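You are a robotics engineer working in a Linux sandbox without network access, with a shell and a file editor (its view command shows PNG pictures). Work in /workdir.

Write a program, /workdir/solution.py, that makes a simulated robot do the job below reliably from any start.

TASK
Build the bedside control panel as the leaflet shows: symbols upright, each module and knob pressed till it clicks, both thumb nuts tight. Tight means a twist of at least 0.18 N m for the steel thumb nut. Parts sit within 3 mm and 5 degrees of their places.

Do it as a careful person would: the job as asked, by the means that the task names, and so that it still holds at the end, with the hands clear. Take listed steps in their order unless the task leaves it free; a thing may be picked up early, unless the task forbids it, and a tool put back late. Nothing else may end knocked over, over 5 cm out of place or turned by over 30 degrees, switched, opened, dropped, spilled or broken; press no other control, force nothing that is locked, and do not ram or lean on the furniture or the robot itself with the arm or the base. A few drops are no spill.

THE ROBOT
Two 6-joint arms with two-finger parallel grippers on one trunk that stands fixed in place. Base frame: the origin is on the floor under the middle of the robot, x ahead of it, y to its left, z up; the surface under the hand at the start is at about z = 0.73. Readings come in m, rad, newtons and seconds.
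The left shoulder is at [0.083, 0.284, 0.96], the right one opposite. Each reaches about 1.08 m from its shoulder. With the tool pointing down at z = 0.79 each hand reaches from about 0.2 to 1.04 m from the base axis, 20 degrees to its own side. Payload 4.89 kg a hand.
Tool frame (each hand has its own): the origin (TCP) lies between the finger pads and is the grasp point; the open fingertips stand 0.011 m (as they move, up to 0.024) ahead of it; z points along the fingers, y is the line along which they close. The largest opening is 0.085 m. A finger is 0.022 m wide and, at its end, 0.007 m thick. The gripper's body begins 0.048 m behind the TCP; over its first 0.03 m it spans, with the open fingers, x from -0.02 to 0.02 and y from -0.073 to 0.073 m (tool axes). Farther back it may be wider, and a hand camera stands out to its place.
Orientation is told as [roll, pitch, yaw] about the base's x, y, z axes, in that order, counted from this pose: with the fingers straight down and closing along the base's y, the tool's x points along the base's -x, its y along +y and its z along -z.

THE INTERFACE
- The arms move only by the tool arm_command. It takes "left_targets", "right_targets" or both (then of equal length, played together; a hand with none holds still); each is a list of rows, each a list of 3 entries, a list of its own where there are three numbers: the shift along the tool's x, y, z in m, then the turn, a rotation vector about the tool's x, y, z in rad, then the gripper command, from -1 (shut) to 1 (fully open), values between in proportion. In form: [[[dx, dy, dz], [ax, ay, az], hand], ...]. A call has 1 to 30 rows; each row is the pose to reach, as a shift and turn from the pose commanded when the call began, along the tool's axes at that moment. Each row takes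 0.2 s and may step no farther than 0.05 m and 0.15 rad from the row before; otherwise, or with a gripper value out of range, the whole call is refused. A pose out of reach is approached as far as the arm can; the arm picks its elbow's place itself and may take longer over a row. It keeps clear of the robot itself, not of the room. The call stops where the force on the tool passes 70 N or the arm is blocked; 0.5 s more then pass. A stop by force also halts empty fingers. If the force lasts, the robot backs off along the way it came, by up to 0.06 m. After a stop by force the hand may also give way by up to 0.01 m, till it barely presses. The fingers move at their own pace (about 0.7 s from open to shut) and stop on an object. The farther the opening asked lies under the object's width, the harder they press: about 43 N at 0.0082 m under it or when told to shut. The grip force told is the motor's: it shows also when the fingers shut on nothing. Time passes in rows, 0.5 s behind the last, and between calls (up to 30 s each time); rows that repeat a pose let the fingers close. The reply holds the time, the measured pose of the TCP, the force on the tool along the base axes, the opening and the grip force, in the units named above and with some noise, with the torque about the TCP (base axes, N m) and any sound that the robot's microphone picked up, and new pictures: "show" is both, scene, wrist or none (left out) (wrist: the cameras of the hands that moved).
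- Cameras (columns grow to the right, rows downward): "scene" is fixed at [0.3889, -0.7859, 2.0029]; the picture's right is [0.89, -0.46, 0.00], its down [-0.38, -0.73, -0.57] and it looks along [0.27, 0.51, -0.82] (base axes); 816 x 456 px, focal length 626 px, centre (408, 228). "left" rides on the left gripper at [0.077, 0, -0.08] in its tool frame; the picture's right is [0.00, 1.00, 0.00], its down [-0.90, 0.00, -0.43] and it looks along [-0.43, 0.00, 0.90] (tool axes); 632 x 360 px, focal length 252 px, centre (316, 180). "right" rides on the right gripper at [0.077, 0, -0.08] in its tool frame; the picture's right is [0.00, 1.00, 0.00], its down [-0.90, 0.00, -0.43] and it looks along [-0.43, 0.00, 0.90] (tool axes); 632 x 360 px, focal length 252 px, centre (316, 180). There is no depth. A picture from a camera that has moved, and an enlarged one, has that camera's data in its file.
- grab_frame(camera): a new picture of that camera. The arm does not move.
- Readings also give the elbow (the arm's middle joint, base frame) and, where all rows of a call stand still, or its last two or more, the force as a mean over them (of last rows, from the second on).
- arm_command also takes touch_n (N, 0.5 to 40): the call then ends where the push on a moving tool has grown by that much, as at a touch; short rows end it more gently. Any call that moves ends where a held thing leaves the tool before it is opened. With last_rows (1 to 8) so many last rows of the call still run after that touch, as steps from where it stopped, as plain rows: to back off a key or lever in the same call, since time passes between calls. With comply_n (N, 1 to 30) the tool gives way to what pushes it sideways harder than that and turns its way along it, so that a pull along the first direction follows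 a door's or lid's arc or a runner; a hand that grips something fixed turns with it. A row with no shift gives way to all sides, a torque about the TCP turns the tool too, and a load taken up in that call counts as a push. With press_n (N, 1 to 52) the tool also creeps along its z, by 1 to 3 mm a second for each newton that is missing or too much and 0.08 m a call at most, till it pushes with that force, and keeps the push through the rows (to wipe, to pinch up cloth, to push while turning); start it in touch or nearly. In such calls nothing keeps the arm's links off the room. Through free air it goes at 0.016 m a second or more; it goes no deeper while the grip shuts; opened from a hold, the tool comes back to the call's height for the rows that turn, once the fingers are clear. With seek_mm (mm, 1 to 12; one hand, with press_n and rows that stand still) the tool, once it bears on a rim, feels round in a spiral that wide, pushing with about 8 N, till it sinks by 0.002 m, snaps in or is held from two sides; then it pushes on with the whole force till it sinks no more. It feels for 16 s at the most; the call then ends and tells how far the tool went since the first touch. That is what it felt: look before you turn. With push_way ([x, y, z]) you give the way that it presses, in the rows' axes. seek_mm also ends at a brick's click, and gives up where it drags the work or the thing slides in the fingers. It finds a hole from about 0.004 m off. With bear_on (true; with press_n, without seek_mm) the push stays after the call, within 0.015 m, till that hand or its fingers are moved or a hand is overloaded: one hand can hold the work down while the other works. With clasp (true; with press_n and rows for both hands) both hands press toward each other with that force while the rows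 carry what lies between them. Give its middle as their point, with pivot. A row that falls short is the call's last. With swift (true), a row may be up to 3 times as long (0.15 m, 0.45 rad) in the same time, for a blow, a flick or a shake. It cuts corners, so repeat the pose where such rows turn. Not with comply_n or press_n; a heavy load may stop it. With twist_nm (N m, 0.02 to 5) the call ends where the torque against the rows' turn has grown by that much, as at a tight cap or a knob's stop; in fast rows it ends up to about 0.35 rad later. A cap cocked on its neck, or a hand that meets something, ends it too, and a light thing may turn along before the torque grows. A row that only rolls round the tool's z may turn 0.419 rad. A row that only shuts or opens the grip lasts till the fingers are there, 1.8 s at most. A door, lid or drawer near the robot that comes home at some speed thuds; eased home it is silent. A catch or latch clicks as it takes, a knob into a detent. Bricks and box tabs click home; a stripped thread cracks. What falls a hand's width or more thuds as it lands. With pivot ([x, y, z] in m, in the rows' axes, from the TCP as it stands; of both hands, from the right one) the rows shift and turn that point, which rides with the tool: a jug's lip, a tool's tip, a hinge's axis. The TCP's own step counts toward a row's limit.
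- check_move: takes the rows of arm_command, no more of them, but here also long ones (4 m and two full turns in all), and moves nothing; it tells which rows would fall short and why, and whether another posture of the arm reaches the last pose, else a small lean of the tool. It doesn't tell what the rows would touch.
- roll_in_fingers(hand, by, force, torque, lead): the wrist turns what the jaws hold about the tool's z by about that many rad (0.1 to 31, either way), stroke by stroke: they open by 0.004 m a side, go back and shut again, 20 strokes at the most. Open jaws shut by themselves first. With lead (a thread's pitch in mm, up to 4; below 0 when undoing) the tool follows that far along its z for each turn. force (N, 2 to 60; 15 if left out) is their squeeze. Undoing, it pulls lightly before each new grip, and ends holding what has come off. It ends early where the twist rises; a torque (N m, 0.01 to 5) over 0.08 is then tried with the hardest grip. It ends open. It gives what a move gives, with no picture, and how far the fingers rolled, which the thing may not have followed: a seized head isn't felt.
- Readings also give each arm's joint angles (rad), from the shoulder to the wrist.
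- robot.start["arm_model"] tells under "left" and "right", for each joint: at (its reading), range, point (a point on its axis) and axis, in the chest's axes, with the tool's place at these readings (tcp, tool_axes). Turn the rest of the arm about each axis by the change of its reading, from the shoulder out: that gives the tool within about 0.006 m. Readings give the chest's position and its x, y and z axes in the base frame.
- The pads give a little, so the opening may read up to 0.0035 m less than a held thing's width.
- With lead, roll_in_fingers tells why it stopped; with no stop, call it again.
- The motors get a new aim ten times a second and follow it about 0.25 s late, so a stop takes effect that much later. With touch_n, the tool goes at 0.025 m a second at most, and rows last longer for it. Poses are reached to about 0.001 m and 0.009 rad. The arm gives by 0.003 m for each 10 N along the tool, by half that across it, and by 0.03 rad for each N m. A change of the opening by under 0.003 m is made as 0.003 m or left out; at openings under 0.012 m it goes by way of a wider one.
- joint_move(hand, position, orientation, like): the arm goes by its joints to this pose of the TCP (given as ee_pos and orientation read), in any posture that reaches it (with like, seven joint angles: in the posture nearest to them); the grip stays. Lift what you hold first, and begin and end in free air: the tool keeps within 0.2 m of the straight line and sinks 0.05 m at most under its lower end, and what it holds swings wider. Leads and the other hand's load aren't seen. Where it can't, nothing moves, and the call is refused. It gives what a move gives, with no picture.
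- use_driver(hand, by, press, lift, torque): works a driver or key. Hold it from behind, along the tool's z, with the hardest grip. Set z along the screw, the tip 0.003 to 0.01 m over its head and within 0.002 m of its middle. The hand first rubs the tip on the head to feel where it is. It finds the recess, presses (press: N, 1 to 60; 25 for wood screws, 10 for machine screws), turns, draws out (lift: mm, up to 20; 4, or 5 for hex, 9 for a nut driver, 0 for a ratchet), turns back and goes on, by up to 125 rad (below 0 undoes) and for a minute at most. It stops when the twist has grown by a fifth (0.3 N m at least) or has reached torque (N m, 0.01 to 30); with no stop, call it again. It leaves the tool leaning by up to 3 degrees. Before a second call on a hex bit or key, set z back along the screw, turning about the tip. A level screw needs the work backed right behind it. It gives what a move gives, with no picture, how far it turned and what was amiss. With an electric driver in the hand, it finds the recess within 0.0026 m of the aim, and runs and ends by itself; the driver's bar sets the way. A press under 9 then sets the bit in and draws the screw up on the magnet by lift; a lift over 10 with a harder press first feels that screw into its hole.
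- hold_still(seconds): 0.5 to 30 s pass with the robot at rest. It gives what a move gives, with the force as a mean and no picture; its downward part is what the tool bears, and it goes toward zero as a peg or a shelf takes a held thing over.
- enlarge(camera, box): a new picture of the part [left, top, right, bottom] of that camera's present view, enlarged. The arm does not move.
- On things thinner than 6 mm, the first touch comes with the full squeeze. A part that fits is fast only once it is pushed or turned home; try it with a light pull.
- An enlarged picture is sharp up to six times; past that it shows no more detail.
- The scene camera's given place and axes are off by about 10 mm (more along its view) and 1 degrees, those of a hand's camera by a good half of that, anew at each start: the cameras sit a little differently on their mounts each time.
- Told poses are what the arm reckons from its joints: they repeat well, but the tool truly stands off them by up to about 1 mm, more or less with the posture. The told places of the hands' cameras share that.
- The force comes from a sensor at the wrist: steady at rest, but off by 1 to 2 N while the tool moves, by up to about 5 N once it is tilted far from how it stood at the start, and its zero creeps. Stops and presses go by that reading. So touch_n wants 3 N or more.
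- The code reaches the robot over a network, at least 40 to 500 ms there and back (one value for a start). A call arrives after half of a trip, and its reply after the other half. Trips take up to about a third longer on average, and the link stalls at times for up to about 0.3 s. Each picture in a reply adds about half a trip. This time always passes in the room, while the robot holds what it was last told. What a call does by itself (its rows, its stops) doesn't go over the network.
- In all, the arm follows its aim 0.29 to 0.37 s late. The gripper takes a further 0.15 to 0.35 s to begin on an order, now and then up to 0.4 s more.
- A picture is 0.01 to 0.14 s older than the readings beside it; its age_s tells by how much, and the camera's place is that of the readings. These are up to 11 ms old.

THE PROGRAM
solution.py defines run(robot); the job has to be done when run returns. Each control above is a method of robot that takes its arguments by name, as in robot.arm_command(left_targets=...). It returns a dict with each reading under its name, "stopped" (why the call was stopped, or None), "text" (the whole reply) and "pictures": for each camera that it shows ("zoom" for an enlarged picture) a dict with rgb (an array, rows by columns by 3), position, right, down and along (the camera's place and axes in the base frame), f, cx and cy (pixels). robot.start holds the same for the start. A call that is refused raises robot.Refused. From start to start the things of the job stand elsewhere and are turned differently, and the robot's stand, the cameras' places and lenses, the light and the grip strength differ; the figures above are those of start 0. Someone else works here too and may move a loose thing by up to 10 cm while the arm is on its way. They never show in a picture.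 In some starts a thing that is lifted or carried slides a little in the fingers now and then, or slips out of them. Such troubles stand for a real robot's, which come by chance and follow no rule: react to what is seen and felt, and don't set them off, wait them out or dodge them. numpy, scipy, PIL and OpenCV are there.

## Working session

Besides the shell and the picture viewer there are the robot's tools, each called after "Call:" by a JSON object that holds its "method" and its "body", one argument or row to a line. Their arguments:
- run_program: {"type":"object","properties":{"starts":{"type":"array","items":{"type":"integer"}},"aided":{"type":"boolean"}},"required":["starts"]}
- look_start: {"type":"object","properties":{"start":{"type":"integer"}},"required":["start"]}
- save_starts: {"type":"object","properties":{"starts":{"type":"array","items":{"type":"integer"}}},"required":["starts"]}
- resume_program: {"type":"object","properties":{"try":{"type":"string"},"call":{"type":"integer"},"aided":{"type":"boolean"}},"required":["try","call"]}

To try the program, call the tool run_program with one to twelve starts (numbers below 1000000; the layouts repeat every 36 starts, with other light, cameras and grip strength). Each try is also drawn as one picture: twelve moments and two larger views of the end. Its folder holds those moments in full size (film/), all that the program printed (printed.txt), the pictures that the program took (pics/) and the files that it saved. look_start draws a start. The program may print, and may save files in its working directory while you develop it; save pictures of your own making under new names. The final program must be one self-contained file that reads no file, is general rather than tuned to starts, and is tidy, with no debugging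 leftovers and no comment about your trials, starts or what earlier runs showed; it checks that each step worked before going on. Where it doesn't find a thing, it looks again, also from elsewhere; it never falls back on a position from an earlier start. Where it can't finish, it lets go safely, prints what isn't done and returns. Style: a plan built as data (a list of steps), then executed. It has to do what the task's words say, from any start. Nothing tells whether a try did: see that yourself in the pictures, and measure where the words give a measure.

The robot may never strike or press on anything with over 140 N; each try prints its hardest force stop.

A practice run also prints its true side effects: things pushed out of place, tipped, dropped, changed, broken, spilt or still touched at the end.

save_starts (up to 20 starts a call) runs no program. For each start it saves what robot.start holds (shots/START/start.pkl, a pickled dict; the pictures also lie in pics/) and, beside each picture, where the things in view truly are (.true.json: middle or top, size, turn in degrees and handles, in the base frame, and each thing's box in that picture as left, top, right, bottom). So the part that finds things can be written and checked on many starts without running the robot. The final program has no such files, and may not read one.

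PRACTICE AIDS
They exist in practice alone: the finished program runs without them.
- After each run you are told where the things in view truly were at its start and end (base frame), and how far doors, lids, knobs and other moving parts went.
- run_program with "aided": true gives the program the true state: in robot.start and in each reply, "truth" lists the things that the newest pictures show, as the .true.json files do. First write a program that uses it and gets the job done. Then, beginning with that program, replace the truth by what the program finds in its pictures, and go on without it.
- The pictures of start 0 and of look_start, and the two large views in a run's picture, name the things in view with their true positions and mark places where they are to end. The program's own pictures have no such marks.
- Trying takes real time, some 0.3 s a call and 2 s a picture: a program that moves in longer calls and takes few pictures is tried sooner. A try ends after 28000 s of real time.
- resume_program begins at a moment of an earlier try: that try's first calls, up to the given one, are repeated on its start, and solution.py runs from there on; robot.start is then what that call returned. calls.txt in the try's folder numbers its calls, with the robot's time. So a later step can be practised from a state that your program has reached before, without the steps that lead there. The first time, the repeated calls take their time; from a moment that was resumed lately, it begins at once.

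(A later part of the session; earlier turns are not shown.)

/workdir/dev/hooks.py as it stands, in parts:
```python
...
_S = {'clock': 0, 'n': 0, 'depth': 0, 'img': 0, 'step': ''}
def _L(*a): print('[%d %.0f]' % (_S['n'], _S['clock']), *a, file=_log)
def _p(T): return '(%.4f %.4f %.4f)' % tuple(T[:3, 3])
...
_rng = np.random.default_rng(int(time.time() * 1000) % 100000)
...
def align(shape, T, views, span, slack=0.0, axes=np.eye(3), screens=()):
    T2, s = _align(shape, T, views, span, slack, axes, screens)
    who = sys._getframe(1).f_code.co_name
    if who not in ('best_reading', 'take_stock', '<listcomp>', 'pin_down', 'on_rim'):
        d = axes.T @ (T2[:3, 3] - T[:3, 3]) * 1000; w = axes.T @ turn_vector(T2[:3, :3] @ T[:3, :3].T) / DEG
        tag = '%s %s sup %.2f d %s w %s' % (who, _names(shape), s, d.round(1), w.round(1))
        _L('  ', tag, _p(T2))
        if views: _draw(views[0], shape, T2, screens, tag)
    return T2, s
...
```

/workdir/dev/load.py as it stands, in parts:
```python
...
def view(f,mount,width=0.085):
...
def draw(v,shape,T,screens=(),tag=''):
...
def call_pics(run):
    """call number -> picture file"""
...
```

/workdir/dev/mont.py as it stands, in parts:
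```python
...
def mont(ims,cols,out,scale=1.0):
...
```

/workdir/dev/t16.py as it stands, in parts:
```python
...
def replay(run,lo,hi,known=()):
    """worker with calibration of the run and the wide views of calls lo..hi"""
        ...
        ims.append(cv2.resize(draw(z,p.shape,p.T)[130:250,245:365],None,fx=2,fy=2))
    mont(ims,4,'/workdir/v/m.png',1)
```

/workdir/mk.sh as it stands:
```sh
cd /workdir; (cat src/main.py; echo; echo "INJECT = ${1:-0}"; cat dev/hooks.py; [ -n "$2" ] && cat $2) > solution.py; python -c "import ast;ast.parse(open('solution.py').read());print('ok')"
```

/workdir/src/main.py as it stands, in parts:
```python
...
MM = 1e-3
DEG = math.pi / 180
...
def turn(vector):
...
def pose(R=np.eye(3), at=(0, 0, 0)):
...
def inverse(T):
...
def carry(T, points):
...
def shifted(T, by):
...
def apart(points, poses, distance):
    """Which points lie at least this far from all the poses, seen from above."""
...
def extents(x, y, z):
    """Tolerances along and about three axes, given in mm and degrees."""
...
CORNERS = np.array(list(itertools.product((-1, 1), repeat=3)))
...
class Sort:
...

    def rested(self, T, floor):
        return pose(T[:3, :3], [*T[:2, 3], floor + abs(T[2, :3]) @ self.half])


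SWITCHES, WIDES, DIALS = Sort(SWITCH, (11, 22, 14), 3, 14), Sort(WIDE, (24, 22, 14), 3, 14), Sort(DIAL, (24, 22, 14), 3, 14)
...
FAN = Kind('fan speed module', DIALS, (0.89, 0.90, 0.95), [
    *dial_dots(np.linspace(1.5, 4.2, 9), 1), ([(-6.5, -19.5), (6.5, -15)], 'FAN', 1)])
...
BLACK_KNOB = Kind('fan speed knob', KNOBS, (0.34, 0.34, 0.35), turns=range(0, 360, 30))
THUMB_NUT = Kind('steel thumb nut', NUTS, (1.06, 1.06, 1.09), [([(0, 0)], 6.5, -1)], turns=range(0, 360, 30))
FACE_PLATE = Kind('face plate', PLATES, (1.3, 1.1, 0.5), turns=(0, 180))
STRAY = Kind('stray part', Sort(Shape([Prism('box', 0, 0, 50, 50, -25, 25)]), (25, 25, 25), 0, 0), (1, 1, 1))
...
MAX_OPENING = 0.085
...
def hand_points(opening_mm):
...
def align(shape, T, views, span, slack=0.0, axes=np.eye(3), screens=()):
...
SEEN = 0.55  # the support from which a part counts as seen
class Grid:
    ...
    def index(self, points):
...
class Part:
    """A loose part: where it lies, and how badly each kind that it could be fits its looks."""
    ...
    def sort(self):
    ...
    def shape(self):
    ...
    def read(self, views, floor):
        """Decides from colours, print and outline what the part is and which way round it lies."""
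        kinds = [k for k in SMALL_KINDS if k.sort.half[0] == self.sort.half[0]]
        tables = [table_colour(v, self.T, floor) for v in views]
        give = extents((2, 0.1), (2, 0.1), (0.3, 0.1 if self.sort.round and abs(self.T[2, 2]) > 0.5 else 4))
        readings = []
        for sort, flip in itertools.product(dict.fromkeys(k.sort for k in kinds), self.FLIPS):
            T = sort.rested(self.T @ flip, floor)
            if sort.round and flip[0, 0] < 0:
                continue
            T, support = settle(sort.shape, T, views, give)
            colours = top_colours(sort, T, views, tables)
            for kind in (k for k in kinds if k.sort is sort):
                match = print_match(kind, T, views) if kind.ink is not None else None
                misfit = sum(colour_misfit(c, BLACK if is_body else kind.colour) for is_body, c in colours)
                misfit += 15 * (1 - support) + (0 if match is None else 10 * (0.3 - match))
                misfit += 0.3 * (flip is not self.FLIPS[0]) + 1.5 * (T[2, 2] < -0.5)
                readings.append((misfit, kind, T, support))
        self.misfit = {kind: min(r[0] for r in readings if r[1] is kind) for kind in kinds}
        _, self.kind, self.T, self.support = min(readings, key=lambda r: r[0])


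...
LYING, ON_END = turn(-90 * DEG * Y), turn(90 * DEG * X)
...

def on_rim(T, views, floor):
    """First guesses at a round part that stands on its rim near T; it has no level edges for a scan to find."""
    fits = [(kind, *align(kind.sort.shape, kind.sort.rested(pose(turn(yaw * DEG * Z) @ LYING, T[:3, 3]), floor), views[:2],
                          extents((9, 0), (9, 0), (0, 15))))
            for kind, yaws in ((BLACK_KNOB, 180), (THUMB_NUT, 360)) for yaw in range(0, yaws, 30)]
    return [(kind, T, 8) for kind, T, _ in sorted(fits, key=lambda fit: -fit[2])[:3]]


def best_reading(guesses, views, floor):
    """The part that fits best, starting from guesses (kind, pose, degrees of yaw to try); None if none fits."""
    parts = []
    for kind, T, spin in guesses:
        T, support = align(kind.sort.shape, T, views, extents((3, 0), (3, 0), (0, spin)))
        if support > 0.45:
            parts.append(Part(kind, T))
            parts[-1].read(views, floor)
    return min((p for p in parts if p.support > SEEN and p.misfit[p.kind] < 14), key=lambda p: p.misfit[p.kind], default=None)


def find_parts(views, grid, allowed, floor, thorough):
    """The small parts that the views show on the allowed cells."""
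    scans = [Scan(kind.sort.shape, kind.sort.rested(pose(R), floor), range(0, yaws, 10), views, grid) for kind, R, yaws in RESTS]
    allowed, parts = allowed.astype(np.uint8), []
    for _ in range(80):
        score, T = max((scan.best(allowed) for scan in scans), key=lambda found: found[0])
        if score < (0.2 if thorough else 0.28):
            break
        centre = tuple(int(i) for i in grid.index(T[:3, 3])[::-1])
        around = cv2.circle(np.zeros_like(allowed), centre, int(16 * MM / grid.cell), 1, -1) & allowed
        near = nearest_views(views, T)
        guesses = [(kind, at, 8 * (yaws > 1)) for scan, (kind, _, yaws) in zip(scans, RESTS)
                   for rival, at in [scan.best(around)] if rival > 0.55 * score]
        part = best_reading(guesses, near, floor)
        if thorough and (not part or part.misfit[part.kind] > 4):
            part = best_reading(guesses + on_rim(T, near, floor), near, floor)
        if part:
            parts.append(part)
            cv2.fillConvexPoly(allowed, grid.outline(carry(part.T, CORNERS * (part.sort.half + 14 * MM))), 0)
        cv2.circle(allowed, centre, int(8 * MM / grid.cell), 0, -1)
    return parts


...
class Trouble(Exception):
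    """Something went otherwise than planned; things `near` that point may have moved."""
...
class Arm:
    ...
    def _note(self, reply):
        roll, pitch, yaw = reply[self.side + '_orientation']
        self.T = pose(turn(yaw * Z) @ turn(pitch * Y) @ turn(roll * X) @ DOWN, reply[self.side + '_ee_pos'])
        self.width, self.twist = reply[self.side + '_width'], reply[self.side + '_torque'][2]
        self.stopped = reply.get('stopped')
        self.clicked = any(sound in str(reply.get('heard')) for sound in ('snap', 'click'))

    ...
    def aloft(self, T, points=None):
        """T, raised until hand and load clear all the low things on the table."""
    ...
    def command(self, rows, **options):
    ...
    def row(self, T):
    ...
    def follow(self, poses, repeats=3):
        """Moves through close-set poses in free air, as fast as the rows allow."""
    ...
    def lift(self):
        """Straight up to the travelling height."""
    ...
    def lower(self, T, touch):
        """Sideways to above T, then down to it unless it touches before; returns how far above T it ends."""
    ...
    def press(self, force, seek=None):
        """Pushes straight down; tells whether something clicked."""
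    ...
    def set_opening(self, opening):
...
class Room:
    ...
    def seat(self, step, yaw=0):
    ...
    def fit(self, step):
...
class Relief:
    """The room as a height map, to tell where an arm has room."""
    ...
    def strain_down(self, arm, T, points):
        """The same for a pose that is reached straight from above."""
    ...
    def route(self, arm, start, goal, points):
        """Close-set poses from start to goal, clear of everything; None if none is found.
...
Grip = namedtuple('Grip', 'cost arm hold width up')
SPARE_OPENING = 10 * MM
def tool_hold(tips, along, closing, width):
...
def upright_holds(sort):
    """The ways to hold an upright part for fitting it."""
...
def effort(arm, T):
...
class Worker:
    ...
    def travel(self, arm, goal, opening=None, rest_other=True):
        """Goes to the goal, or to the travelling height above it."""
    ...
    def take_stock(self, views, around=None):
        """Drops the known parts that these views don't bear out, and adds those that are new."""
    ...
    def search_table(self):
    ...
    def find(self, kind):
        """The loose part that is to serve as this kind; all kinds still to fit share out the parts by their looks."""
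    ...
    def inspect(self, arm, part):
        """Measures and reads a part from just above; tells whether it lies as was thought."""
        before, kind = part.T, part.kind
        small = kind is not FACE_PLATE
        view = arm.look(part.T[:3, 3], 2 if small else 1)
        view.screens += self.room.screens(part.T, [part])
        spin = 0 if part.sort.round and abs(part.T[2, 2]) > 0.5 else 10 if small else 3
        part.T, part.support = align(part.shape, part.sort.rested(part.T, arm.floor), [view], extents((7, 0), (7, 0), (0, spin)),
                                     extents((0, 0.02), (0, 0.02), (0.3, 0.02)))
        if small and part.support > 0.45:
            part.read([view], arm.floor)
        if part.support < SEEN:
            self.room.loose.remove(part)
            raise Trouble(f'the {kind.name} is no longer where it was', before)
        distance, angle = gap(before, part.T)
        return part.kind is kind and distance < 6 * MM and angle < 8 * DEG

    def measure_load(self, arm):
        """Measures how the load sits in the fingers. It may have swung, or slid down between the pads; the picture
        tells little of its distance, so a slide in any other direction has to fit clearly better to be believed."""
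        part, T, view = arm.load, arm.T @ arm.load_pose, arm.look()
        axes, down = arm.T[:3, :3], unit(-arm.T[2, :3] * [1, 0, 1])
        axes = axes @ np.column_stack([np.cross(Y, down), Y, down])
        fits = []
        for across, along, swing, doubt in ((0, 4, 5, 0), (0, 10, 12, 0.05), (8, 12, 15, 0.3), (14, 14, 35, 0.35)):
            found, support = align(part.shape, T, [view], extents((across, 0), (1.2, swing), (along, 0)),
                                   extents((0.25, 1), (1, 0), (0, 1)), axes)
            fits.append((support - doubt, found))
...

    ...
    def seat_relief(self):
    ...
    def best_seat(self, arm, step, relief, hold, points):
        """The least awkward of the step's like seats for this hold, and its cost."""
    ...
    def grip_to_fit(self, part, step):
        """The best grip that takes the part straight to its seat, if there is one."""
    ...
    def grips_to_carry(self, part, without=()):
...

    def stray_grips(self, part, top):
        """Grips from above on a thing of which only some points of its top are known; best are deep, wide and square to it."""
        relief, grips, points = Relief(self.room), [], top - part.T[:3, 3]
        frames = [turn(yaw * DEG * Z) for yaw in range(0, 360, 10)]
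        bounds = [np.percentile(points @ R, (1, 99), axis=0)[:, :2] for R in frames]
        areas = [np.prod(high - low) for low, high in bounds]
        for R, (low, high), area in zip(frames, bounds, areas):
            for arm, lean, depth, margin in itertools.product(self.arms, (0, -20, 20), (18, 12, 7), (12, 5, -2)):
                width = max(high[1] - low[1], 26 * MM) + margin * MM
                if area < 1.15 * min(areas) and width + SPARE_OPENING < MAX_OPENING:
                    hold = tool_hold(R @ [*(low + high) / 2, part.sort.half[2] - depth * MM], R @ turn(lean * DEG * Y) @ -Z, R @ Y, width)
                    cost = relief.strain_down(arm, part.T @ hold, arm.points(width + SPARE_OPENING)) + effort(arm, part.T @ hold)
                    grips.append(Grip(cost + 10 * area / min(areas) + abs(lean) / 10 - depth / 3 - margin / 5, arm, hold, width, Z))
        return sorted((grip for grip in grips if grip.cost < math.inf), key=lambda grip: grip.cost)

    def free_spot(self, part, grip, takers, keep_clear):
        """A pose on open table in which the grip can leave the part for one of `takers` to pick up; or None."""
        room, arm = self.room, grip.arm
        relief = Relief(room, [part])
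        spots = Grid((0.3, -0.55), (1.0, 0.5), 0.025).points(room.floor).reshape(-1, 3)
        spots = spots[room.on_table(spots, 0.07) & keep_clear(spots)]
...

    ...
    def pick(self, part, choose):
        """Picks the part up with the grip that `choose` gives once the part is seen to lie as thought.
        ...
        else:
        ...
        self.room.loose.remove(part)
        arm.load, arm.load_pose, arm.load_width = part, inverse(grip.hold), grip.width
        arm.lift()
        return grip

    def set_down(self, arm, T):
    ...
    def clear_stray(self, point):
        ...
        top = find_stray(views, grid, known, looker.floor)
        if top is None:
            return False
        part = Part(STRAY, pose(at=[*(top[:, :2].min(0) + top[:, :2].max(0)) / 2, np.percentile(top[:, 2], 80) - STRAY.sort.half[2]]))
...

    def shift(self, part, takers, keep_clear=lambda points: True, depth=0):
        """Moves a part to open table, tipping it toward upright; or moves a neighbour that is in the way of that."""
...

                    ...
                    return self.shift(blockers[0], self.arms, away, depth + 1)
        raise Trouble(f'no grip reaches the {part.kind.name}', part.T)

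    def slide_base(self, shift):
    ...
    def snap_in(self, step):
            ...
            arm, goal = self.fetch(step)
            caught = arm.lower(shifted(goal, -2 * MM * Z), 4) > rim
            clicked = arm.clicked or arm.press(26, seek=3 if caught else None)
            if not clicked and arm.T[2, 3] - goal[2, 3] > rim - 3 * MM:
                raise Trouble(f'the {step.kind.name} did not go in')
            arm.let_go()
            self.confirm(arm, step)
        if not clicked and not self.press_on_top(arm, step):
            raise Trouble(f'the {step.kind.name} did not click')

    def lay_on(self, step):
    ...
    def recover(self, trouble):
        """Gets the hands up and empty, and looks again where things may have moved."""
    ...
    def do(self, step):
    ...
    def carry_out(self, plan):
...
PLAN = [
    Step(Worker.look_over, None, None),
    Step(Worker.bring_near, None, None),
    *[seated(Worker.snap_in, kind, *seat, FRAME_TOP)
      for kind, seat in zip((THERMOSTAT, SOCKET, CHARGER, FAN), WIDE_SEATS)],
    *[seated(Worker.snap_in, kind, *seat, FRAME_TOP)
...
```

```bash
cd /workdir; python - <<'EOF'
s=open('src/main.py').read()
def rep(a,b,n=1):
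    global s
    assert s.count(a)==n,(s.count(a),a)
    s=s.replace(a,b)

rep('''        return pose(T[:3, :3], [*T[:2, 3], floor + abs(T[2, :3]) @ self.half])
''','''        return pose(T[:3, :3], [*T[:2, 3], floor - (self.shape.corners() @ T[2, :3]).min()])
''')
a=s.index('def on_rim('); b=s.index('def best_reading(')
s=s[:a]+'''# Rests without a level face for a scan to find: round parts on their rims, and a dial on its shaft and one edge.
ODD_RESTS = [(BLACK_KNOB, LYING, 180), (THUMB_NUT, LYING, 360),
             (FAN, turn(155.5 * DEG * X), 360), (FAN, turn(157.5 * DEG * Y), 360)]


def odd_guesses(T, views, floor):
    """The best first guesses at a part that lies near T in one of the odd rests."""
    fits = [(kind, *align(kind.sort.shape, kind.sort.rested(pose(turn(yaw * DEG * Z) @ R, T[:3, 3]), floor), views[:2],
                          extents((10, 0), (10, 0), (0, 15))))
            for kind, R, yaws in ODD_RESTS for yaw in range(0, yaws, 30)]
    return [(kind, T, 8) for kind, T, _ in sorted(fits, key=lambda fit: -fit[2])[:4]]


'''+s[b:]
rep('guesses + on_rim(T, near, floor)','guesses + odd_guesses(T, near, floor)')

# inspect
rep('''        part.T, part.support = align(part.shape, part.sort.rested(part.T, arm.floor), [view], extents((7, 0), (7, 0), (0, spin)),
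                                     extents((0, 0.02), (0, 0.02), (0.3, 0.02)))
        if small and part.support > 0.45:
            part.read([view], arm.floor)
        if part.support < SEEN:
''','''        part.T, support = align(part.shape, part.sort.rested(part.T, arm.floor), [view], extents((7, 0), (7, 0), (0, spin)),
                                extents((0, 0.02), (0, 0.02), (0.3, 0.02)))
        if small and support > 0.45:
            part.read([view], arm.floor)
            support = max(support, part.support)
        found_again = any(np.linalg.norm(place - part.T[:3, 3]) < 0.01 for place in self.unsettled)
        if support < (0.45 if found_again else SEEN):
''')

# load pose from the measured tool pose
rep('''        arm.load, arm.load_pose, arm.load_width = part, inverse(grip.hold), grip.width
        arm.lift()
''','''        off = (inverse(arm.T) @ part.T - inverse(grip.hold))[:3, 3] * [1, 0, 1]  # the fingers centre it along y
        arm.load, arm.load_pose, arm.load_width = part, shifted(inverse(grip.hold), off), grip.width
        arm.lift()
''')
rep('''((0, 4, 5, 0), (0, 10, 12, 0.05), (8, 12, 15, 0.3), (14, 14, 35, 0.35))''','''((0, 4, 5, 0), (0, 10, 12, 0.05), (3, 6, 5, 0.15), (8, 12, 15, 0.3), (14, 14, 35, 0.35))''')
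rep('''        self.width, self.twist = reply[self.side + '_width'], reply[self.side + '_torque'][2]
''','''        self.width, self.twist = reply[self.side + '_width'], reply[self.side + '_torque'][2]
        self.weight = -reply[self.side + '_ft_force'][2]
''')

# stray grips
a=s.index('    def stray_grips('); b=s.index('    def free_spot(')
s=s[:a]+'''    def stray_grips(self, part, top):
        """Grips from above on a thing of which only some points of its top are known. The best are deep, wide open
        and square to its narrow side; after troubles other sides get their turn."""
        relief, grips = Relief(self.room), []
        yaws = np.radians(np.arange(0, 360, 10))
        bounds = [np.percentile((top - part.T[:3, 3]) @ turn(yaw * Z), (1, 99), axis=0)[:, :2] for yaw in yaws]
        least_area = min(np.prod(high - low) for low, high in bounds)
        for yaw, (low, high), spare in ((*pair, spare) for pair in zip(yaws, bounds) for spare in (45, 25, 12, 7)):
            R, width = turn(yaw * Z), max(high[1] - low[1], 0.022)
            opening = min(width + spare * MM, MAX_OPENING)
            points = np.vstack([hand_points(round(w / MM)) for w in np.linspace(width, opening, 3)])
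            askew = 6 * np.prod(high - low) / least_area - 80 * (opening - width)
            askew += 0.3 * len(self.unsettled) * math.cos(2 * (yaw + self.searches))
            for arm, lean, depth in itertools.product(self.arms, (0, -20, 20), (18, 12, 7)):
                hold = tool_hold(R @ [*(low + high) / 2, part.sort.half[2] - depth * MM], R @ turn(lean * DEG * Y) @ -Z, R @ Y, width)
                cost = relief.strain_down(arm, part.T @ hold, points) / 3 + effort(arm, part.T @ hold)
                grips.append(Grip(cost + askew + abs(lean) / 10 - depth / 3, arm, hold, opening - SPARE_OPENING, Z))
        return sorted((grip for grip in grips if grip.cost < math.inf), key=lambda grip: grip.cost)

'''+s[b:]

a=s.index('        if top is None:\n            return False'); b=s.index('    def shift(self')
s=s[:a]+'''        if top is not None:
            self.carry_off(top)
        return top is not None

    def carry_off(self, top):
        """Takes the thing that has these points on its top to open table, unless it proves to be fast."""
        part = Part(STRAY, pose(at=[*(top[:, :2].min(0) + top[:, :2].max(0)) / 2, np.percentile(top[:, 2], 80) - STRAY.sort.half[2]]))
        for grip in self.stray_grips(part, top)[:10]:
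            spot = self.free_spot(part, grip, self.arms, lambda points: apart(points, [part.T], 0.1))
            if spot is not None:
                break
        else:
            raise Trouble('no grip reaches a stray part', part.T)
        arm, goal = grip.arm, part.T @ grip.hold
        self.room.loose.append(part)
        try:
            self.travel(arm, shifted(goal, 0.04 * Z), grip.width + SPARE_OPENING)
        finally:
            self.room.loose.remove(part)
        empty = arm.weight
        if arm.lower(goal, 4) > 6 * MM:
            raise Trouble('the fingers met something at a stray part', part.T)
        arm.set_opening(0)
        arm.command([arm.row(shifted(arm.T, Z * h * MM)) for h in (5, 10, 15, 20, 20, 20)], touch_n=10)
        if arm.stopped or arm.width < 9 * MM or arm.weight > empty + 3.5:
            arm.lower(goal, 4)
            arm.set_opening(grip.width + SPARE_OPENING)
            raise Trouble('a stray part could not be lifted', part.T)
        arm.load, arm.load_pose, arm.load_width = part, inverse(grip.hold), arm.width
        self.set_down(arm, spot)

'''+s[b:]
rep('''        raise Trouble(f'no grip reaches the {part.kind.name}', part.T)
''','''        if part.kind is FACE_PLATE:
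            raise Trouble('no grip reaches the face plate', part.T)
        self.room.loose.remove(part)
        return self.carry_off(part.sort.top(part.T))
''')
rep('''    def rested(self, T, floor):''','''    def top(self, T):
        corners = carry(T, CORNERS * self.half)
        return corners[corners[:, 2] > T[2, 3]]

    def rested(self, T, floor):''')

rep('''            caught = arm.lower(shifted(goal, -2 * MM * Z), 4) > rim
            clicked = arm.clicked or arm.press(26, seek=3 if caught else None)
''','''            arm.lower(shifted(goal, -2 * MM * Z), 4)
            unslid = self.room.seat(step) @ upright_holds(step.kind.sort)[0][0]
            caught = arm.T[2, 3] > min(goal[2, 3], unslid[2, 3]) + rim - 2 * MM
            clicked = arm.clicked or arm.press(26, seek=4 if caught else None)
''')
rep('''            raise Trouble(f'the {step.kind.name} did not click')
''','''            self.carry_off(step.kind.sort.top(shifted(self.room.seat(step), Z * rim / 2)))
            raise Trouble(f'the {step.kind.name} did not click')
''')
open('src/main.py','w').write(s)
h=open('dev/hooks.py').read()
h=h.replace("'on_rim')","'odd_guesses')")
open('dev/hooks.py','w').write(h)
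EOF
cd dev; cat > t22.py <<'EOF'
from rooms import *
from t16 import replay
import time
for run,lo,hi,c in (('024_start119',166,173,(.675,-.35)),('024_start119',176,181,(.66,-.35)),('024_start119',139,144,(.7,-.05)),('024_start119',148,157,(.7,-.05))):
    w,vs=replay(run,lo,hi); w.searches=1; w.todo=PLAN[5:-5]; t=time.process_time()
    for s in PLAN[2:5]: w.room.fit(s)
    w.take_stock(vs,np.array([*c,.73])); print('cpu',time.process_time()-t)
    for p in w.room.loose:
        print(p.kind.name,p.T[:3,3].round(4),p.T[2,:3].round(2),round(p.support,2),{k.name:round(m,1) for k,m in p.misfit.items()})
    if lo==176:
        p=[p for p in w.room.loose if p.sort.module][0]
        z=view(call_pics(run)[186],w.arms[1].mount,0.054)
        p.T,s=align(p.shape,p.T,[z],extents((7,0),(7,0),(0,10)),extents((0,.02),(0,.02),(.3,.02))); p.read([z],w.room.floor); print('zoom',s,p.kind.name,p.T[:3,3].round(4),p.T[2,:3].round(2),p.support,{k.name:round(m,1) for k,m in p.misfit.items()})
        for g in w.grips_to_carry(p)[:4]: print(round(g.cost,1),g.arm.side,g.hold[:3,2].round(2),g.hold[:3,1].round(),g.up,(p.T@g.hold)[2,2].round(2))
        mont([draw(z,p.shape,p.T),draw(vs[0],p.shape,p.T)],2,'/workdir/v/m.png',1)
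EOF
export OMP_NUM_THREADS=1 OPENBLAS_NUM_THREADS=1; timeout 500 python t22.py
```

```text
cpu 25.224080425000004
socket module [ 0.6586 -0.3483  0.7497] [-0.    0.42 -0.91] 0.8 {'thermostat module': np.float64(9.2), 'fan speed module': np.float64(9.2), 'socket module': np.float64(9.2), 'charger module': np.float64(9.2)}
steel thumb nut [ 0.6686 -0.2082  0.7351] [-0.  0.  1.] 0.88 {'thermostat knob': np.float64(13.2), 'fan speed knob': np.float64(12.4), 'steel thumb nut': np.float64(-4.2)}
cpu 7.890279583999998
thermostat module [ 0.6585 -0.3483  0.7497] [ 0.    0.42 -0.91] 0.78 {'thermostat module': np.float64(10.0), 'fan speed module': np.float64(10.0), 'socket module': np.float64(10.1), 'charger module': np.float64(10.1)}
steel thumb nut [ 0.6685 -0.2086  0.7354] [0. 0. 1.] 0.79 {'thermostat knob': np.float64(12.8), 'fan speed knob': np.float64(11.3), 'steel thumb nut': np.float64(-2.8)}
socket module [ 0.7759 -0.455   0.7498] [-0.    0.41  0.91] 0.64 {'thermostat module': np.float64(13.1), 'fan speed module': np.float64(13.5), 'socket module': np.float64(12.8), 'charger module': np.float64(15.7)}
fan speed module [ 0.8278 -0.4826  0.7424] [ 0. -0.  1.] 0.61 {'thermostat module': np.float64(9.7), 'fan speed module': np.float64(6.0), 'socket module': np.float64(8.8), 'charger module': np.float64(13.2)}
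zoom 0.7830005749502283 socket module [ 0.6587 -0.3481  0.7499] [ 0.    0.41 -0.91] 0.7756765711514707 {'thermostat module': np.float64(9.8), 'fan speed module': np.float64(9.8), 'socket module': np.float64(9.8), 'charger module': np.float64(9.8)}
6.9 right [ 0.   -0.79  0.61] [1. 0. 0.] [-0.  1.  0.] -0.88
6.9 right [ 0.   -0.87  0.5 ] [1. 0. 0.] [-0.  1.  0.] -0.81
7.0 right [ 0.   -0.71  0.71] [1. 0. 0.] [-0.  1.  0.] -0.94
7.2 right [ 0.   -0.61  0.79] [1. 0. 0.] [-0.  1.  0.] -0.97
cpu 5.459910710000003
thermostat module [ 0.6229 -0.0399  0.7499] [-0.    0.42 -0.91] 0.81 {'thermostat module': np.float64(10.2), 'fan speed module': np.float64(10.2), 'socket module': np.float64(10.3), 'charger module': np.float64(10.3)}
thermostat knob [0.577  0.0293 0.7362] [-0.  0.  1.] 0.98 {'thermostat knob': np.float64(5.7), 'fan speed knob': np.float64(12.8), 'steel thumb nut': np.float64(19.4)}
steel thumb nut [ 0.6691 -0.2085  0.7353] [-0. -0.  1.] 0.83 {'thermostat knob': np.float64(14.1), 'fan speed knob': np.float64(12.5), 'steel thumb nut': np.float64(-3.6)}
fan speed knob [0.5783 0.1081 0.7412] [ 1. -0.  0.] 0.55 {'thermostat knob': np.float64(21.7), 'fan speed knob': np.float64(9.6), 'steel thumb nut': np.float64(20.7)}
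cpu 9.958304317
thermostat knob [0.5775 0.0291 0.7362] [-0.  0.  1.] 0.96 {'thermostat knob': np.float64(6.9), 'fan speed knob': np.float64(12.9), 'steel thumb nut': np.float64(18.7)}
thermostat module [ 0.6227 -0.0401  0.7497] [ 0.    0.42 -0.91] 0.84 {'thermostat module': np.float64(8.7), 'fan speed module': np.float64(8.7), 'socket module': np.float64(8.8), 'charger module': np.float64(8.8)}
steel thumb nut [ 0.6686 -0.2083  0.7354] [-0. -0.  1.] 0.76 {'thermostat knob': np.float64(13.8), 'fan speed knob': np.float64(11.7), 'steel thumb nut': np.float64(-2.1)}
fan speed knob [0.5782 0.1074 0.741 ] [ 1.  0. -0.] 0.62 {'thermostat knob': np.float64(21.0), 'fan speed knob': np.float64(8.9), 'steel thumb nut': np.float64(18.7)}
```

```bash
cd /workdir; python - <<'EOF'
s=open('src/main.py').read()
def rep(a,b,n=1):
    global s
    assert s.count(a)==n,(s.count(a),a)
    s=s.replace(a,b)
rep('''            if sort.round and flip[0, 0] < 0:
                continue
''','''            would_topple = abs(T[2, :3]).max() < 0.97 and not (sort is DIALS and T[2, 2] < 0)
            if would_topple or sort.round and flip[0, 0] < 0:
                continue
''')
open('src/main.py','w').write(s)
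EOF
cat > dev/late.py <<'EOF'

def _run(robot):
    w = Worker(robot)
    for s in PLAN[2:14]: w.room.fit(s)
    w.carry_out(PLAN[:1] + PLAN[14:])
EOF
cat > dev/platedrop.py <<'EOF'

def _run(robot):
    w = Worker(robot); _S['w'] = w
    for s in PLAN[2:14]: w.room.fit(s)
    w.todo = PLAN[14:]; w.do(PLAN[0]); step = PLAN[14]
    part = w.find(FACE_PLATE); home = part.T.copy()
    grip = w.pick(part, lambda: w.grip_to_fit(part, step)); arm = grip.arm
    cost, yaw = w.best_seat(arm, step, w.seat_relief(), grip.hold, arm.points())
    f = _rng.uniform(.45, 1.)
    poses = Relief(w.room).route(arm, arm.T, arm.aloft(w.room.seat(step, yaw) @ grip.hold), arm.points())
    arm.follow(poses[:int(len(poses) * f)])
    _L('INJECT plate', f, _p(arm.T))
    robot.arm_command(**{arm.side + '_targets': [[[0, 0, 0], [0, 0, 0], -.3]]})
    try: arm.set_opening(0)
    except Trouble as t: w.carried_to = step; w.recover(t)
    w.carry_out(PLAN[14:15]) if 0 else w.search_table()
EOF
for r in 022_start111 022_start112 022_start114 022_start116 022_start118; do echo $r $(grep "STEP lay_on" runs/$r/log.txt | cut -c1-12); done; sh mk.sh 0 dev/platedrop.py
```

```text
022_start111 [356 803] ST
022_start112 [405 768] ST
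022_start114 [376 859] ST
022_start116 [423 950] ST
022_start118 [441 918] ST
ok
```

Call:
{"method": "resume_program", "body": {
  "try": "022_start111",
  "call": 356
}}

```text
start 111: the program crashed; ended at 979 s after 73 calls; force stops 0; side effects: none; picture: runs/025_start111/film.png
truly, at the start (base frame, m): bedside panel base middle [0.745, -0.009, 0.752], turned -96.0 degrees; face plate middle [0.785, -0.391, 0.743], turned 84.0 degrees; reading lamp switch middle [0.905, 0.374, 0.741], turned -6.0 degrees; ceiling light switch middle [0.538, 0.42, 0.741], turned 12.0 degrees; master switch middle [0.616, 0.106, 0.741], turned -18.0 degrees; night light switch middle [0.643, 0.448, 0.741], turned 73.0 degrees; privacy switch middle [0.878, 0.073, 0.741], turned -32.0 degrees; maid call switch middle [1.039, 0.297, 0.741], turned 39.0 degrees; ceiling light switch middle [0.766, 0.386, 0.741], turned -132.0 degrees; reading lamp switch middle [0.896, 0.203, 0.741], turned -116.0 degrees; thermostat module middle [0.616, 0.212, 0.748], turned -146.0 degrees; thermostat knob middle [0.618, 0.035, 0.738], turned -20.0 degrees; socket module middle [0.843, 0.462, 0.744], turned -130.0 degrees; charger module middle [0.954, 0.272, 0.744], turned -79.0 degrees; fan speed module middle [0.751, 0.252, 0.748], turned -17.0 degrees; fan speed knob middle [0.563, -0.116, 0.738], turned 100.0 degrees
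truly, at the end (base frame, m): bedside panel base middle [0.745, -0.009, 0.752], turned -96.0 degrees; face plate middle [0.748, -0.031, 0.786], turned 84.0 degrees; reading lamp switch middle [0.702, -0.094, 0.756], turned -96.0 degrees; ceiling light switch middle [0.704, -0.069, 0.756], turned -96.0 degrees; master switch middle [0.715, 0.032, 0.756], turned -96.0 degrees; night light switch middle [0.712, 0.007, 0.756], turned -96.0 degrees; privacy switch middle [0.71, -0.018, 0.756], turned -96.0 degrees; maid call switch middle [0.707, -0.044, 0.756], turned -96.0 degrees; ceiling light switch middle [0.718, 0.058, 0.756], turned -96.0 degrees; reading lamp switch middle [0.72, 0.083, 0.756], turned -96.0 degrees; thermostat module middle [0.786, 0.063, 0.76], turned -96.0 degrees; thermostat knob middle [0.618, 0.035, 0.738], turned -20.0 degrees; socket module middle [0.781, 0.013, 0.756], turned -96.0 degrees; charger module middle [0.776, -0.038, 0.756], turned -96.0 degrees; fan speed module middle [0.771, -0.089, 0.76], turned -96.0 degrees; fan speed knob middle [0.563, -0.116, 0.738], turned 100.0 degrees
Traceback (most recent call last):
  File "solution.py", line 2009, in _run
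    try: arm.set_opening(0)
         ~~~~~~~~~~~~~~~^^^
  File "solution.py", line 930, in set_opening
    self.command([(np.zeros(3), np.zeros(3))])
    ~~~~~~~~~~~~^^^^^^^^^^^^^^^^^^^^^^^^^^^^^^
  File "solution.py", line 872, in command
    raise Trouble(f'the {name} slipped out of the fingers', shifted(self.T, unit(back) * min(np.linalg.norm(back), 0.08)))
<run_path>.Trouble: the face plate slipped out of the fingers

During handling of the above exception, another exception occurred:

Traceback (most recent call last):
  File "solution.py", line 1993, in run
    try: _run(_Spy(robot))
         ~~~~^^^^^^^^^^^^^
  File "solution.py", line 2010, in _run
    except Trouble as t: w.carried_to = step; w.recover(t)
                                              ~~~~~~~~~^^^
  File "solution.py", line 1818, in recover
    self.look_again(looker, trouble.near)
    ~~~~~~~~~~~~~~~^^^^^^^^^^^^^^^^^^^^^^
  File "solution.py", line 1288, in look_again
    self.take_stock(self.look_around(arm, point, (12, 24, 12), 0.3, high=12), point)
    ~~~~~~~~~~~~~~~^^^^^^^^^^^^^^^^^^^^^^^^^^^^^^^^^^^^^^^^^^^^^^^^^^^^^^^^^^^^^^^^^
  File "solution.py", line 1951, in g
    r = f(self, *a, **k); post(self, r, *a, **k); return r
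  File "solution.py", line 1255, in take_stock
    found = find_parts(views, grid, allowed, room.floor, thorough=self.searches > 0)
  File "solution.py", line 750, in find_parts
    part = best_reading(guesses + odd_guesses(T, near, floor), near, floor)
  File "solution.py", line 731, in best_reading
    parts[-1].read(views, floor)
    ~~~~~~~~~~~~~~^^^^^^^^^^^^^^
  File "solution.py", line 701, in read
    self.misfit = {kind: min(r[0] for r in readings if r[1] is kind) for kind in kinds}
                         ~~~^^^^^^^^^^^^^^^^^^^^^^^^^^^^^^^^^^^^^^^^
ValueError: min() iterable argument is empty
```

Call:
{"method": "resume_program", "body": {
  "try": "022_start112",
  "call": 405
}}

```text
start 112: the program ran to its end; ended at 958 s after 100 calls; force stops 0; side effects: none; picture: runs/026_start112/film.png
truly, at the start (base frame, m): bedside panel base middle [0.565, -0.102, 0.752], turned -166.0 degrees; face plate middle [0.692, -0.415, 0.743], turned 122.0 degrees; reading lamp switch middle [0.64, 0.3, 0.741], turned -10.0 degrees; ceiling light switch middle [0.842, 0.064, 0.741], turned 139.0 degrees; master switch middle [0.799, 0.323, 0.741], turned -176.0 degrees; night light switch middle [0.803, 0.232, 0.741], turned -102.0 degrees; privacy switch middle [0.981, 0.237, 0.741], turned 27.0 degrees; maid call switch middle [0.688, 0.111, 0.741], turned 180.0 degrees; ceiling light switch middle [0.634, 0.182, 0.741], turned -22.0 degrees; reading lamp switch middle [0.706, 0.22, 0.741], turned 43.0 degrees; thermostat module middle [0.611, 0.38, 0.748], turned -35.0 degrees; thermostat knob middle [0.849, -0.1, 0.738], turned 11.0 degrees; socket module middle [0.774, 0.138, 0.744], turned -88.0 degrees; charger module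 middle [0.734, 0.366, 0.744], turned -17.0 degrees; fan speed module middle [0.767, -0.089, 0.748], turned -143.0 degrees; fan speed knob middle [0.786, -0.156, 0.738], turned 63.0 degrees
truly, at the end (base frame, m): bedside panel base middle [0.565, -0.102, 0.752], turned -166.0 degrees; face plate middle [0.57, -0.115, 0.786], turned -168.0 degrees; reading lamp switch middle [0.643, -0.048, 0.756], turned -166.0 degrees; ceiling light switch middle [0.619, -0.054, 0.756], turned -166.0 degrees; master switch middle [0.594, -0.06, 0.756], turned -166.0 degrees; night light switch middle [0.569, -0.066, 0.756], turned -166.0 degrees; privacy switch middle [0.544, -0.072, 0.756], turned -166.0 degrees; maid call switch middle [0.52, -0.078, 0.756], turned -166.0 degrees; ceiling light switch middle [0.495, -0.085, 0.756], turned -167.0 degrees; reading lamp switch middle [0.47, -0.091, 0.756], turned -166.0 degrees; thermostat module middle [0.647, -0.117, 0.76], turned -167.0 degrees; thermostat knob middle [0.849, -0.1, 0.738], turned 11.0 degrees; socket module middle [0.598, -0.129, 0.756], turned -166.0 degrees; charger module middle [0.548, -0.141, 0.756], turned -167.0 degrees; fan speed module middle [0.499, -0.154, 0.76], turned -166.0 degrees; fan speed knob middle [0.786, -0.156, 0.738], turned 63.0 degrees
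```

Call:
{"method": "resume_program", "body": {
  "try": "022_start114",
  "call": 376
}}

```text
start 114: the program crashed; ended at 1039 s after 72 calls; force stops 0; side effects: none; picture: runs/027_start114/film.png
truly, at the start (base frame, m): bedside panel base middle [0.6, -0.112, 0.752], turned -99.0 degrees; face plate middle [0.717, -0.453, 0.743], turned -166.0 degrees; reading lamp switch middle [0.444, -0.013, 0.741], turned 84.0 degrees; master switch middle [0.662, 0.296, 0.741], turned -27.0 degrees; night light switch middle [0.472, 0.322, 0.741], turned 137.0 degrees; privacy switch middle [0.715, 0.173, 0.741], turned 163.0 degrees; maid call switch middle [0.412, 0.11, 0.741], turned 0.0 degrees; ceiling light switch middle [0.612, 0.378, 0.741], turned -138.0 degrees; reading lamp switch middle [0.636, 0.213, 0.741], turned 52.0 degrees; thermostat module middle [0.52, 0.148, 0.748], turned -25.0 degrees; thermostat knob middle [0.737, -0.288, 0.738], turned -175.0 degrees; socket module middle [0.776, 0.294, 0.744], turned 135.0 degrees; charger module middle [0.71, 0.101, 0.744], turned 17.0 degrees; fan speed module middle [0.74, -0.131, 0.748], turned 171.0 degrees; fan speed knob middle [0.442, -0.181, 0.738], turned -26.0 degrees; steel thumb nut middle [0.473, -0.403, 0.737], turned -108.0 degrees
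truly, at the end (base frame, m): bedside panel base middle [0.6, -0.112, 0.752], turned -99.0 degrees; face plate middle [0.676, -0.201, 0.768], turned -111.0 degrees; reading lamp switch middle [0.582, -0.018, 0.756], turned -99.0 degrees; ceiling light switch middle [0.556, -0.169, 0.756], turned -99.0 degrees; master switch middle [0.573, -0.068, 0.756], turned -99.0 degrees; night light switch middle [0.569, -0.093, 0.756], turned -100.0 degrees; privacy switch middle [0.565, -0.119, 0.756], turned -100.0 degrees; maid call switch middle [0.561, -0.144, 0.756], turned -100.0 degrees; ceiling light switch middle [0.577, -0.043, 0.756], turned -100.0 degrees; reading lamp switch middle [0.552, -0.194, 0.756], turned -99.0 degrees; thermostat module middle [0.647, -0.042, 0.76], turned -100.0 degrees; thermostat knob middle [0.737, -0.288, 0.738], turned -175.0 degrees; socket module middle [0.638, -0.092, 0.756], turned 81.0 degrees; charger module middle [0.63, -0.142, 0.756], turned -100.0 degrees; fan speed module middle [0.622, -0.193, 0.761], turned -100.0 degrees; fan speed knob middle [0.442, -0.181, 0.738], turned -26.0 degrees
Traceback (most recent call last):
  File "solution.py", line 2009, in _run
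    try: arm.set_opening(0)
         ~~~~~~~~~~~~~~~^^^
  File "solution.py", line 930, in set_opening
    self.command([(np.zeros(3), np.zeros(3))])
    ~~~~~~~~~~~~^^^^^^^^^^^^^^^^^^^^^^^^^^^^^^
  File "solution.py", line 872, in command
    raise Trouble(f'the {name} slipped out of the fingers', shifted(self.T, unit(back) * min(np.linalg.norm(back), 0.08)))
<run_path>.Trouble: the face plate slipped out of the fingers

During handling of the above exception, another exception occurred:

Traceback (most recent call last):
  File "solution.py", line 1993, in run
    try: _run(_Spy(robot))
         ~~~~^^^^^^^^^^^^^
  File "solution.py", line 2010, in _run
    except Trouble as t: w.carried_to = step; w.recover(t)
                                              ~~~~~~~~~^^^
  File "solution.py", line 1818, in recover
    self.look_again(looker, trouble.near)
    ~~~~~~~~~~~~~~~^^^^^^^^^^^^^^^^^^^^^^
  File "solution.py", line 1288, in look_again
    self.take_stock(self.look_around(arm, point, (12, 24, 12), 0.3, high=12), point)
    ~~~~~~~~~~~~~~~^^^^^^^^^^^^^^^^^^^^^^^^^^^^^^^^^^^^^^^^^^^^^^^^^^^^^^^^^^^^^^^^^
  File "solution.py", line 1951, in g
    r = f(self, *a, **k); post(self, r, *a, **k); return r
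  File "solution.py", line 1255, in take_stock
    found = find_parts(views, grid, allowed, room.floor, thorough=self.searches > 0)
  File "solution.py", line 750, in find_parts
    part = best_reading(guesses + odd_guesses(T, near, floor), near, floor)
  File "solution.py", line 731, in best_reading
    parts[-1].read(views, floor)
    ~~~~~~~~~~~~~~^^^^^^^^^^^^^^
  File "solution.py", line 701, in read
    self.misfit = {kind: min(r[0] for r in readings if r[1] is kind) for kind in kinds}
                         ~~~^^^^^^^^^^^^^^^^^^^^^^^^^^^^^^^^^^^^^^^^
ValueError: min() iterable argument is empty
```

```bash
cd /workdir; wc -l src/main.py; cat mk.sh; ls dev; ls runs
```

```text
1892 src/main.py
cd /workdir; (cat src/main.py; echo; echo "INJECT = ${1:-0}"; cat dev/hooks.py; [ -n "$2" ] && cat $2) > solution.py; python -c "import ast;ast.parse(open('solution.py').read());print('ok')"
au.py
br.py
cache_017_start0.pkl
cache_017_start22.pkl
cache_021_start1.pkl
cache_021_start16.pkl
cache_021_start2.pkl
cache_021_start22.pkl
cache_021_start26.pkl
cache_021_start32.pkl
cache_021_start35.pkl
cache_022_start111.pkl
cache_022_start112.pkl
cache_022_start113.pkl
cache_022_start114.pkl
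cache_022_start115.pkl
cache_022_start116.pkl
cache_022_start117.pkl
cache_022_start118.pkl
cache_023_start119.pkl
cache_023_start120.pkl
cache_023_start121.pkl
cache_023_start122.pkl
cache_023_start123.pkl
cache_023_start125.pkl
cache_024_start119.pkl
cache_024_start122.pkl
cal.pkl
det.pkl
drop.py
faces.py
fit0.py
fit1.py
fm.py
geo.py
geo2.py
hooks.py
ih.pkl
kin.py
l1.py
late.py
lg.py
lib0.py
load.py
m22left.npy
m22right.npy
main_v1.py
main_v2.py
mont.py
orth.py
platedrop.py
reach.py
rooms.py
shots
sl.py
sl2.py
stock_021_start1.pkl
stock_021_start16.pkl
stock_021_start2.pkl
stock_021_start22.pkl
stock_021_start26.pkl
stock_021_start32.pkl
stock_021_start35.pkl
stock_022_start111.pkl
stock_022_start112.pkl
stock_022_start113.pkl
stock_022_start114.pkl
stock_022_start115.pkl
stock_022_start116.pkl
stock_022_start117.pkl
stock_022_start118.pkl
stock_023_start119.pkl
stock_023_start120.pkl
stock_023_start121.pkl
stock_023_start122.pkl
stock_023_start123.pkl
stock_023_start125.pkl
sv.py
t1.py
t10.py
t11.py
t12.py
t13.py
t14.py
t15.py
t16.py
t17.py
t18.py
t19.py
t2.py
t20.py
t21.py
t22.py
t3.py
t4.py
t5.py
t6.py
t7.py
t8.py
t9.py
wall.py
002_start1
004_start1
005_start1
006_start1
007_start22
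008_start22
009_start22
010_start22
011_start22
012_start22
013_start22
014_start0
014_start1
014_start26
014_start5
015_start38
015_start40
015_start43
015_start44
015_start49
015_start50
015_start53
015_start54
015_start57
015_start59
015_start65
015_start68
016_start65
017_start0
017_start22
018_start22
019_start22
020_start22
021_start1
021_start16
021_start2
021_start22
021_start26
021_start32
021_start35
021_start5
022_start111
022_start112
022_start113
022_start114
022_start115
022_start116
022_start117
022_start118
023_start119
023_start120
023_start121
023_start122
023_start123
023_start125
024_start119
024_start121
024_start122
024_start125
025_start111
026_start112
027_start114
```

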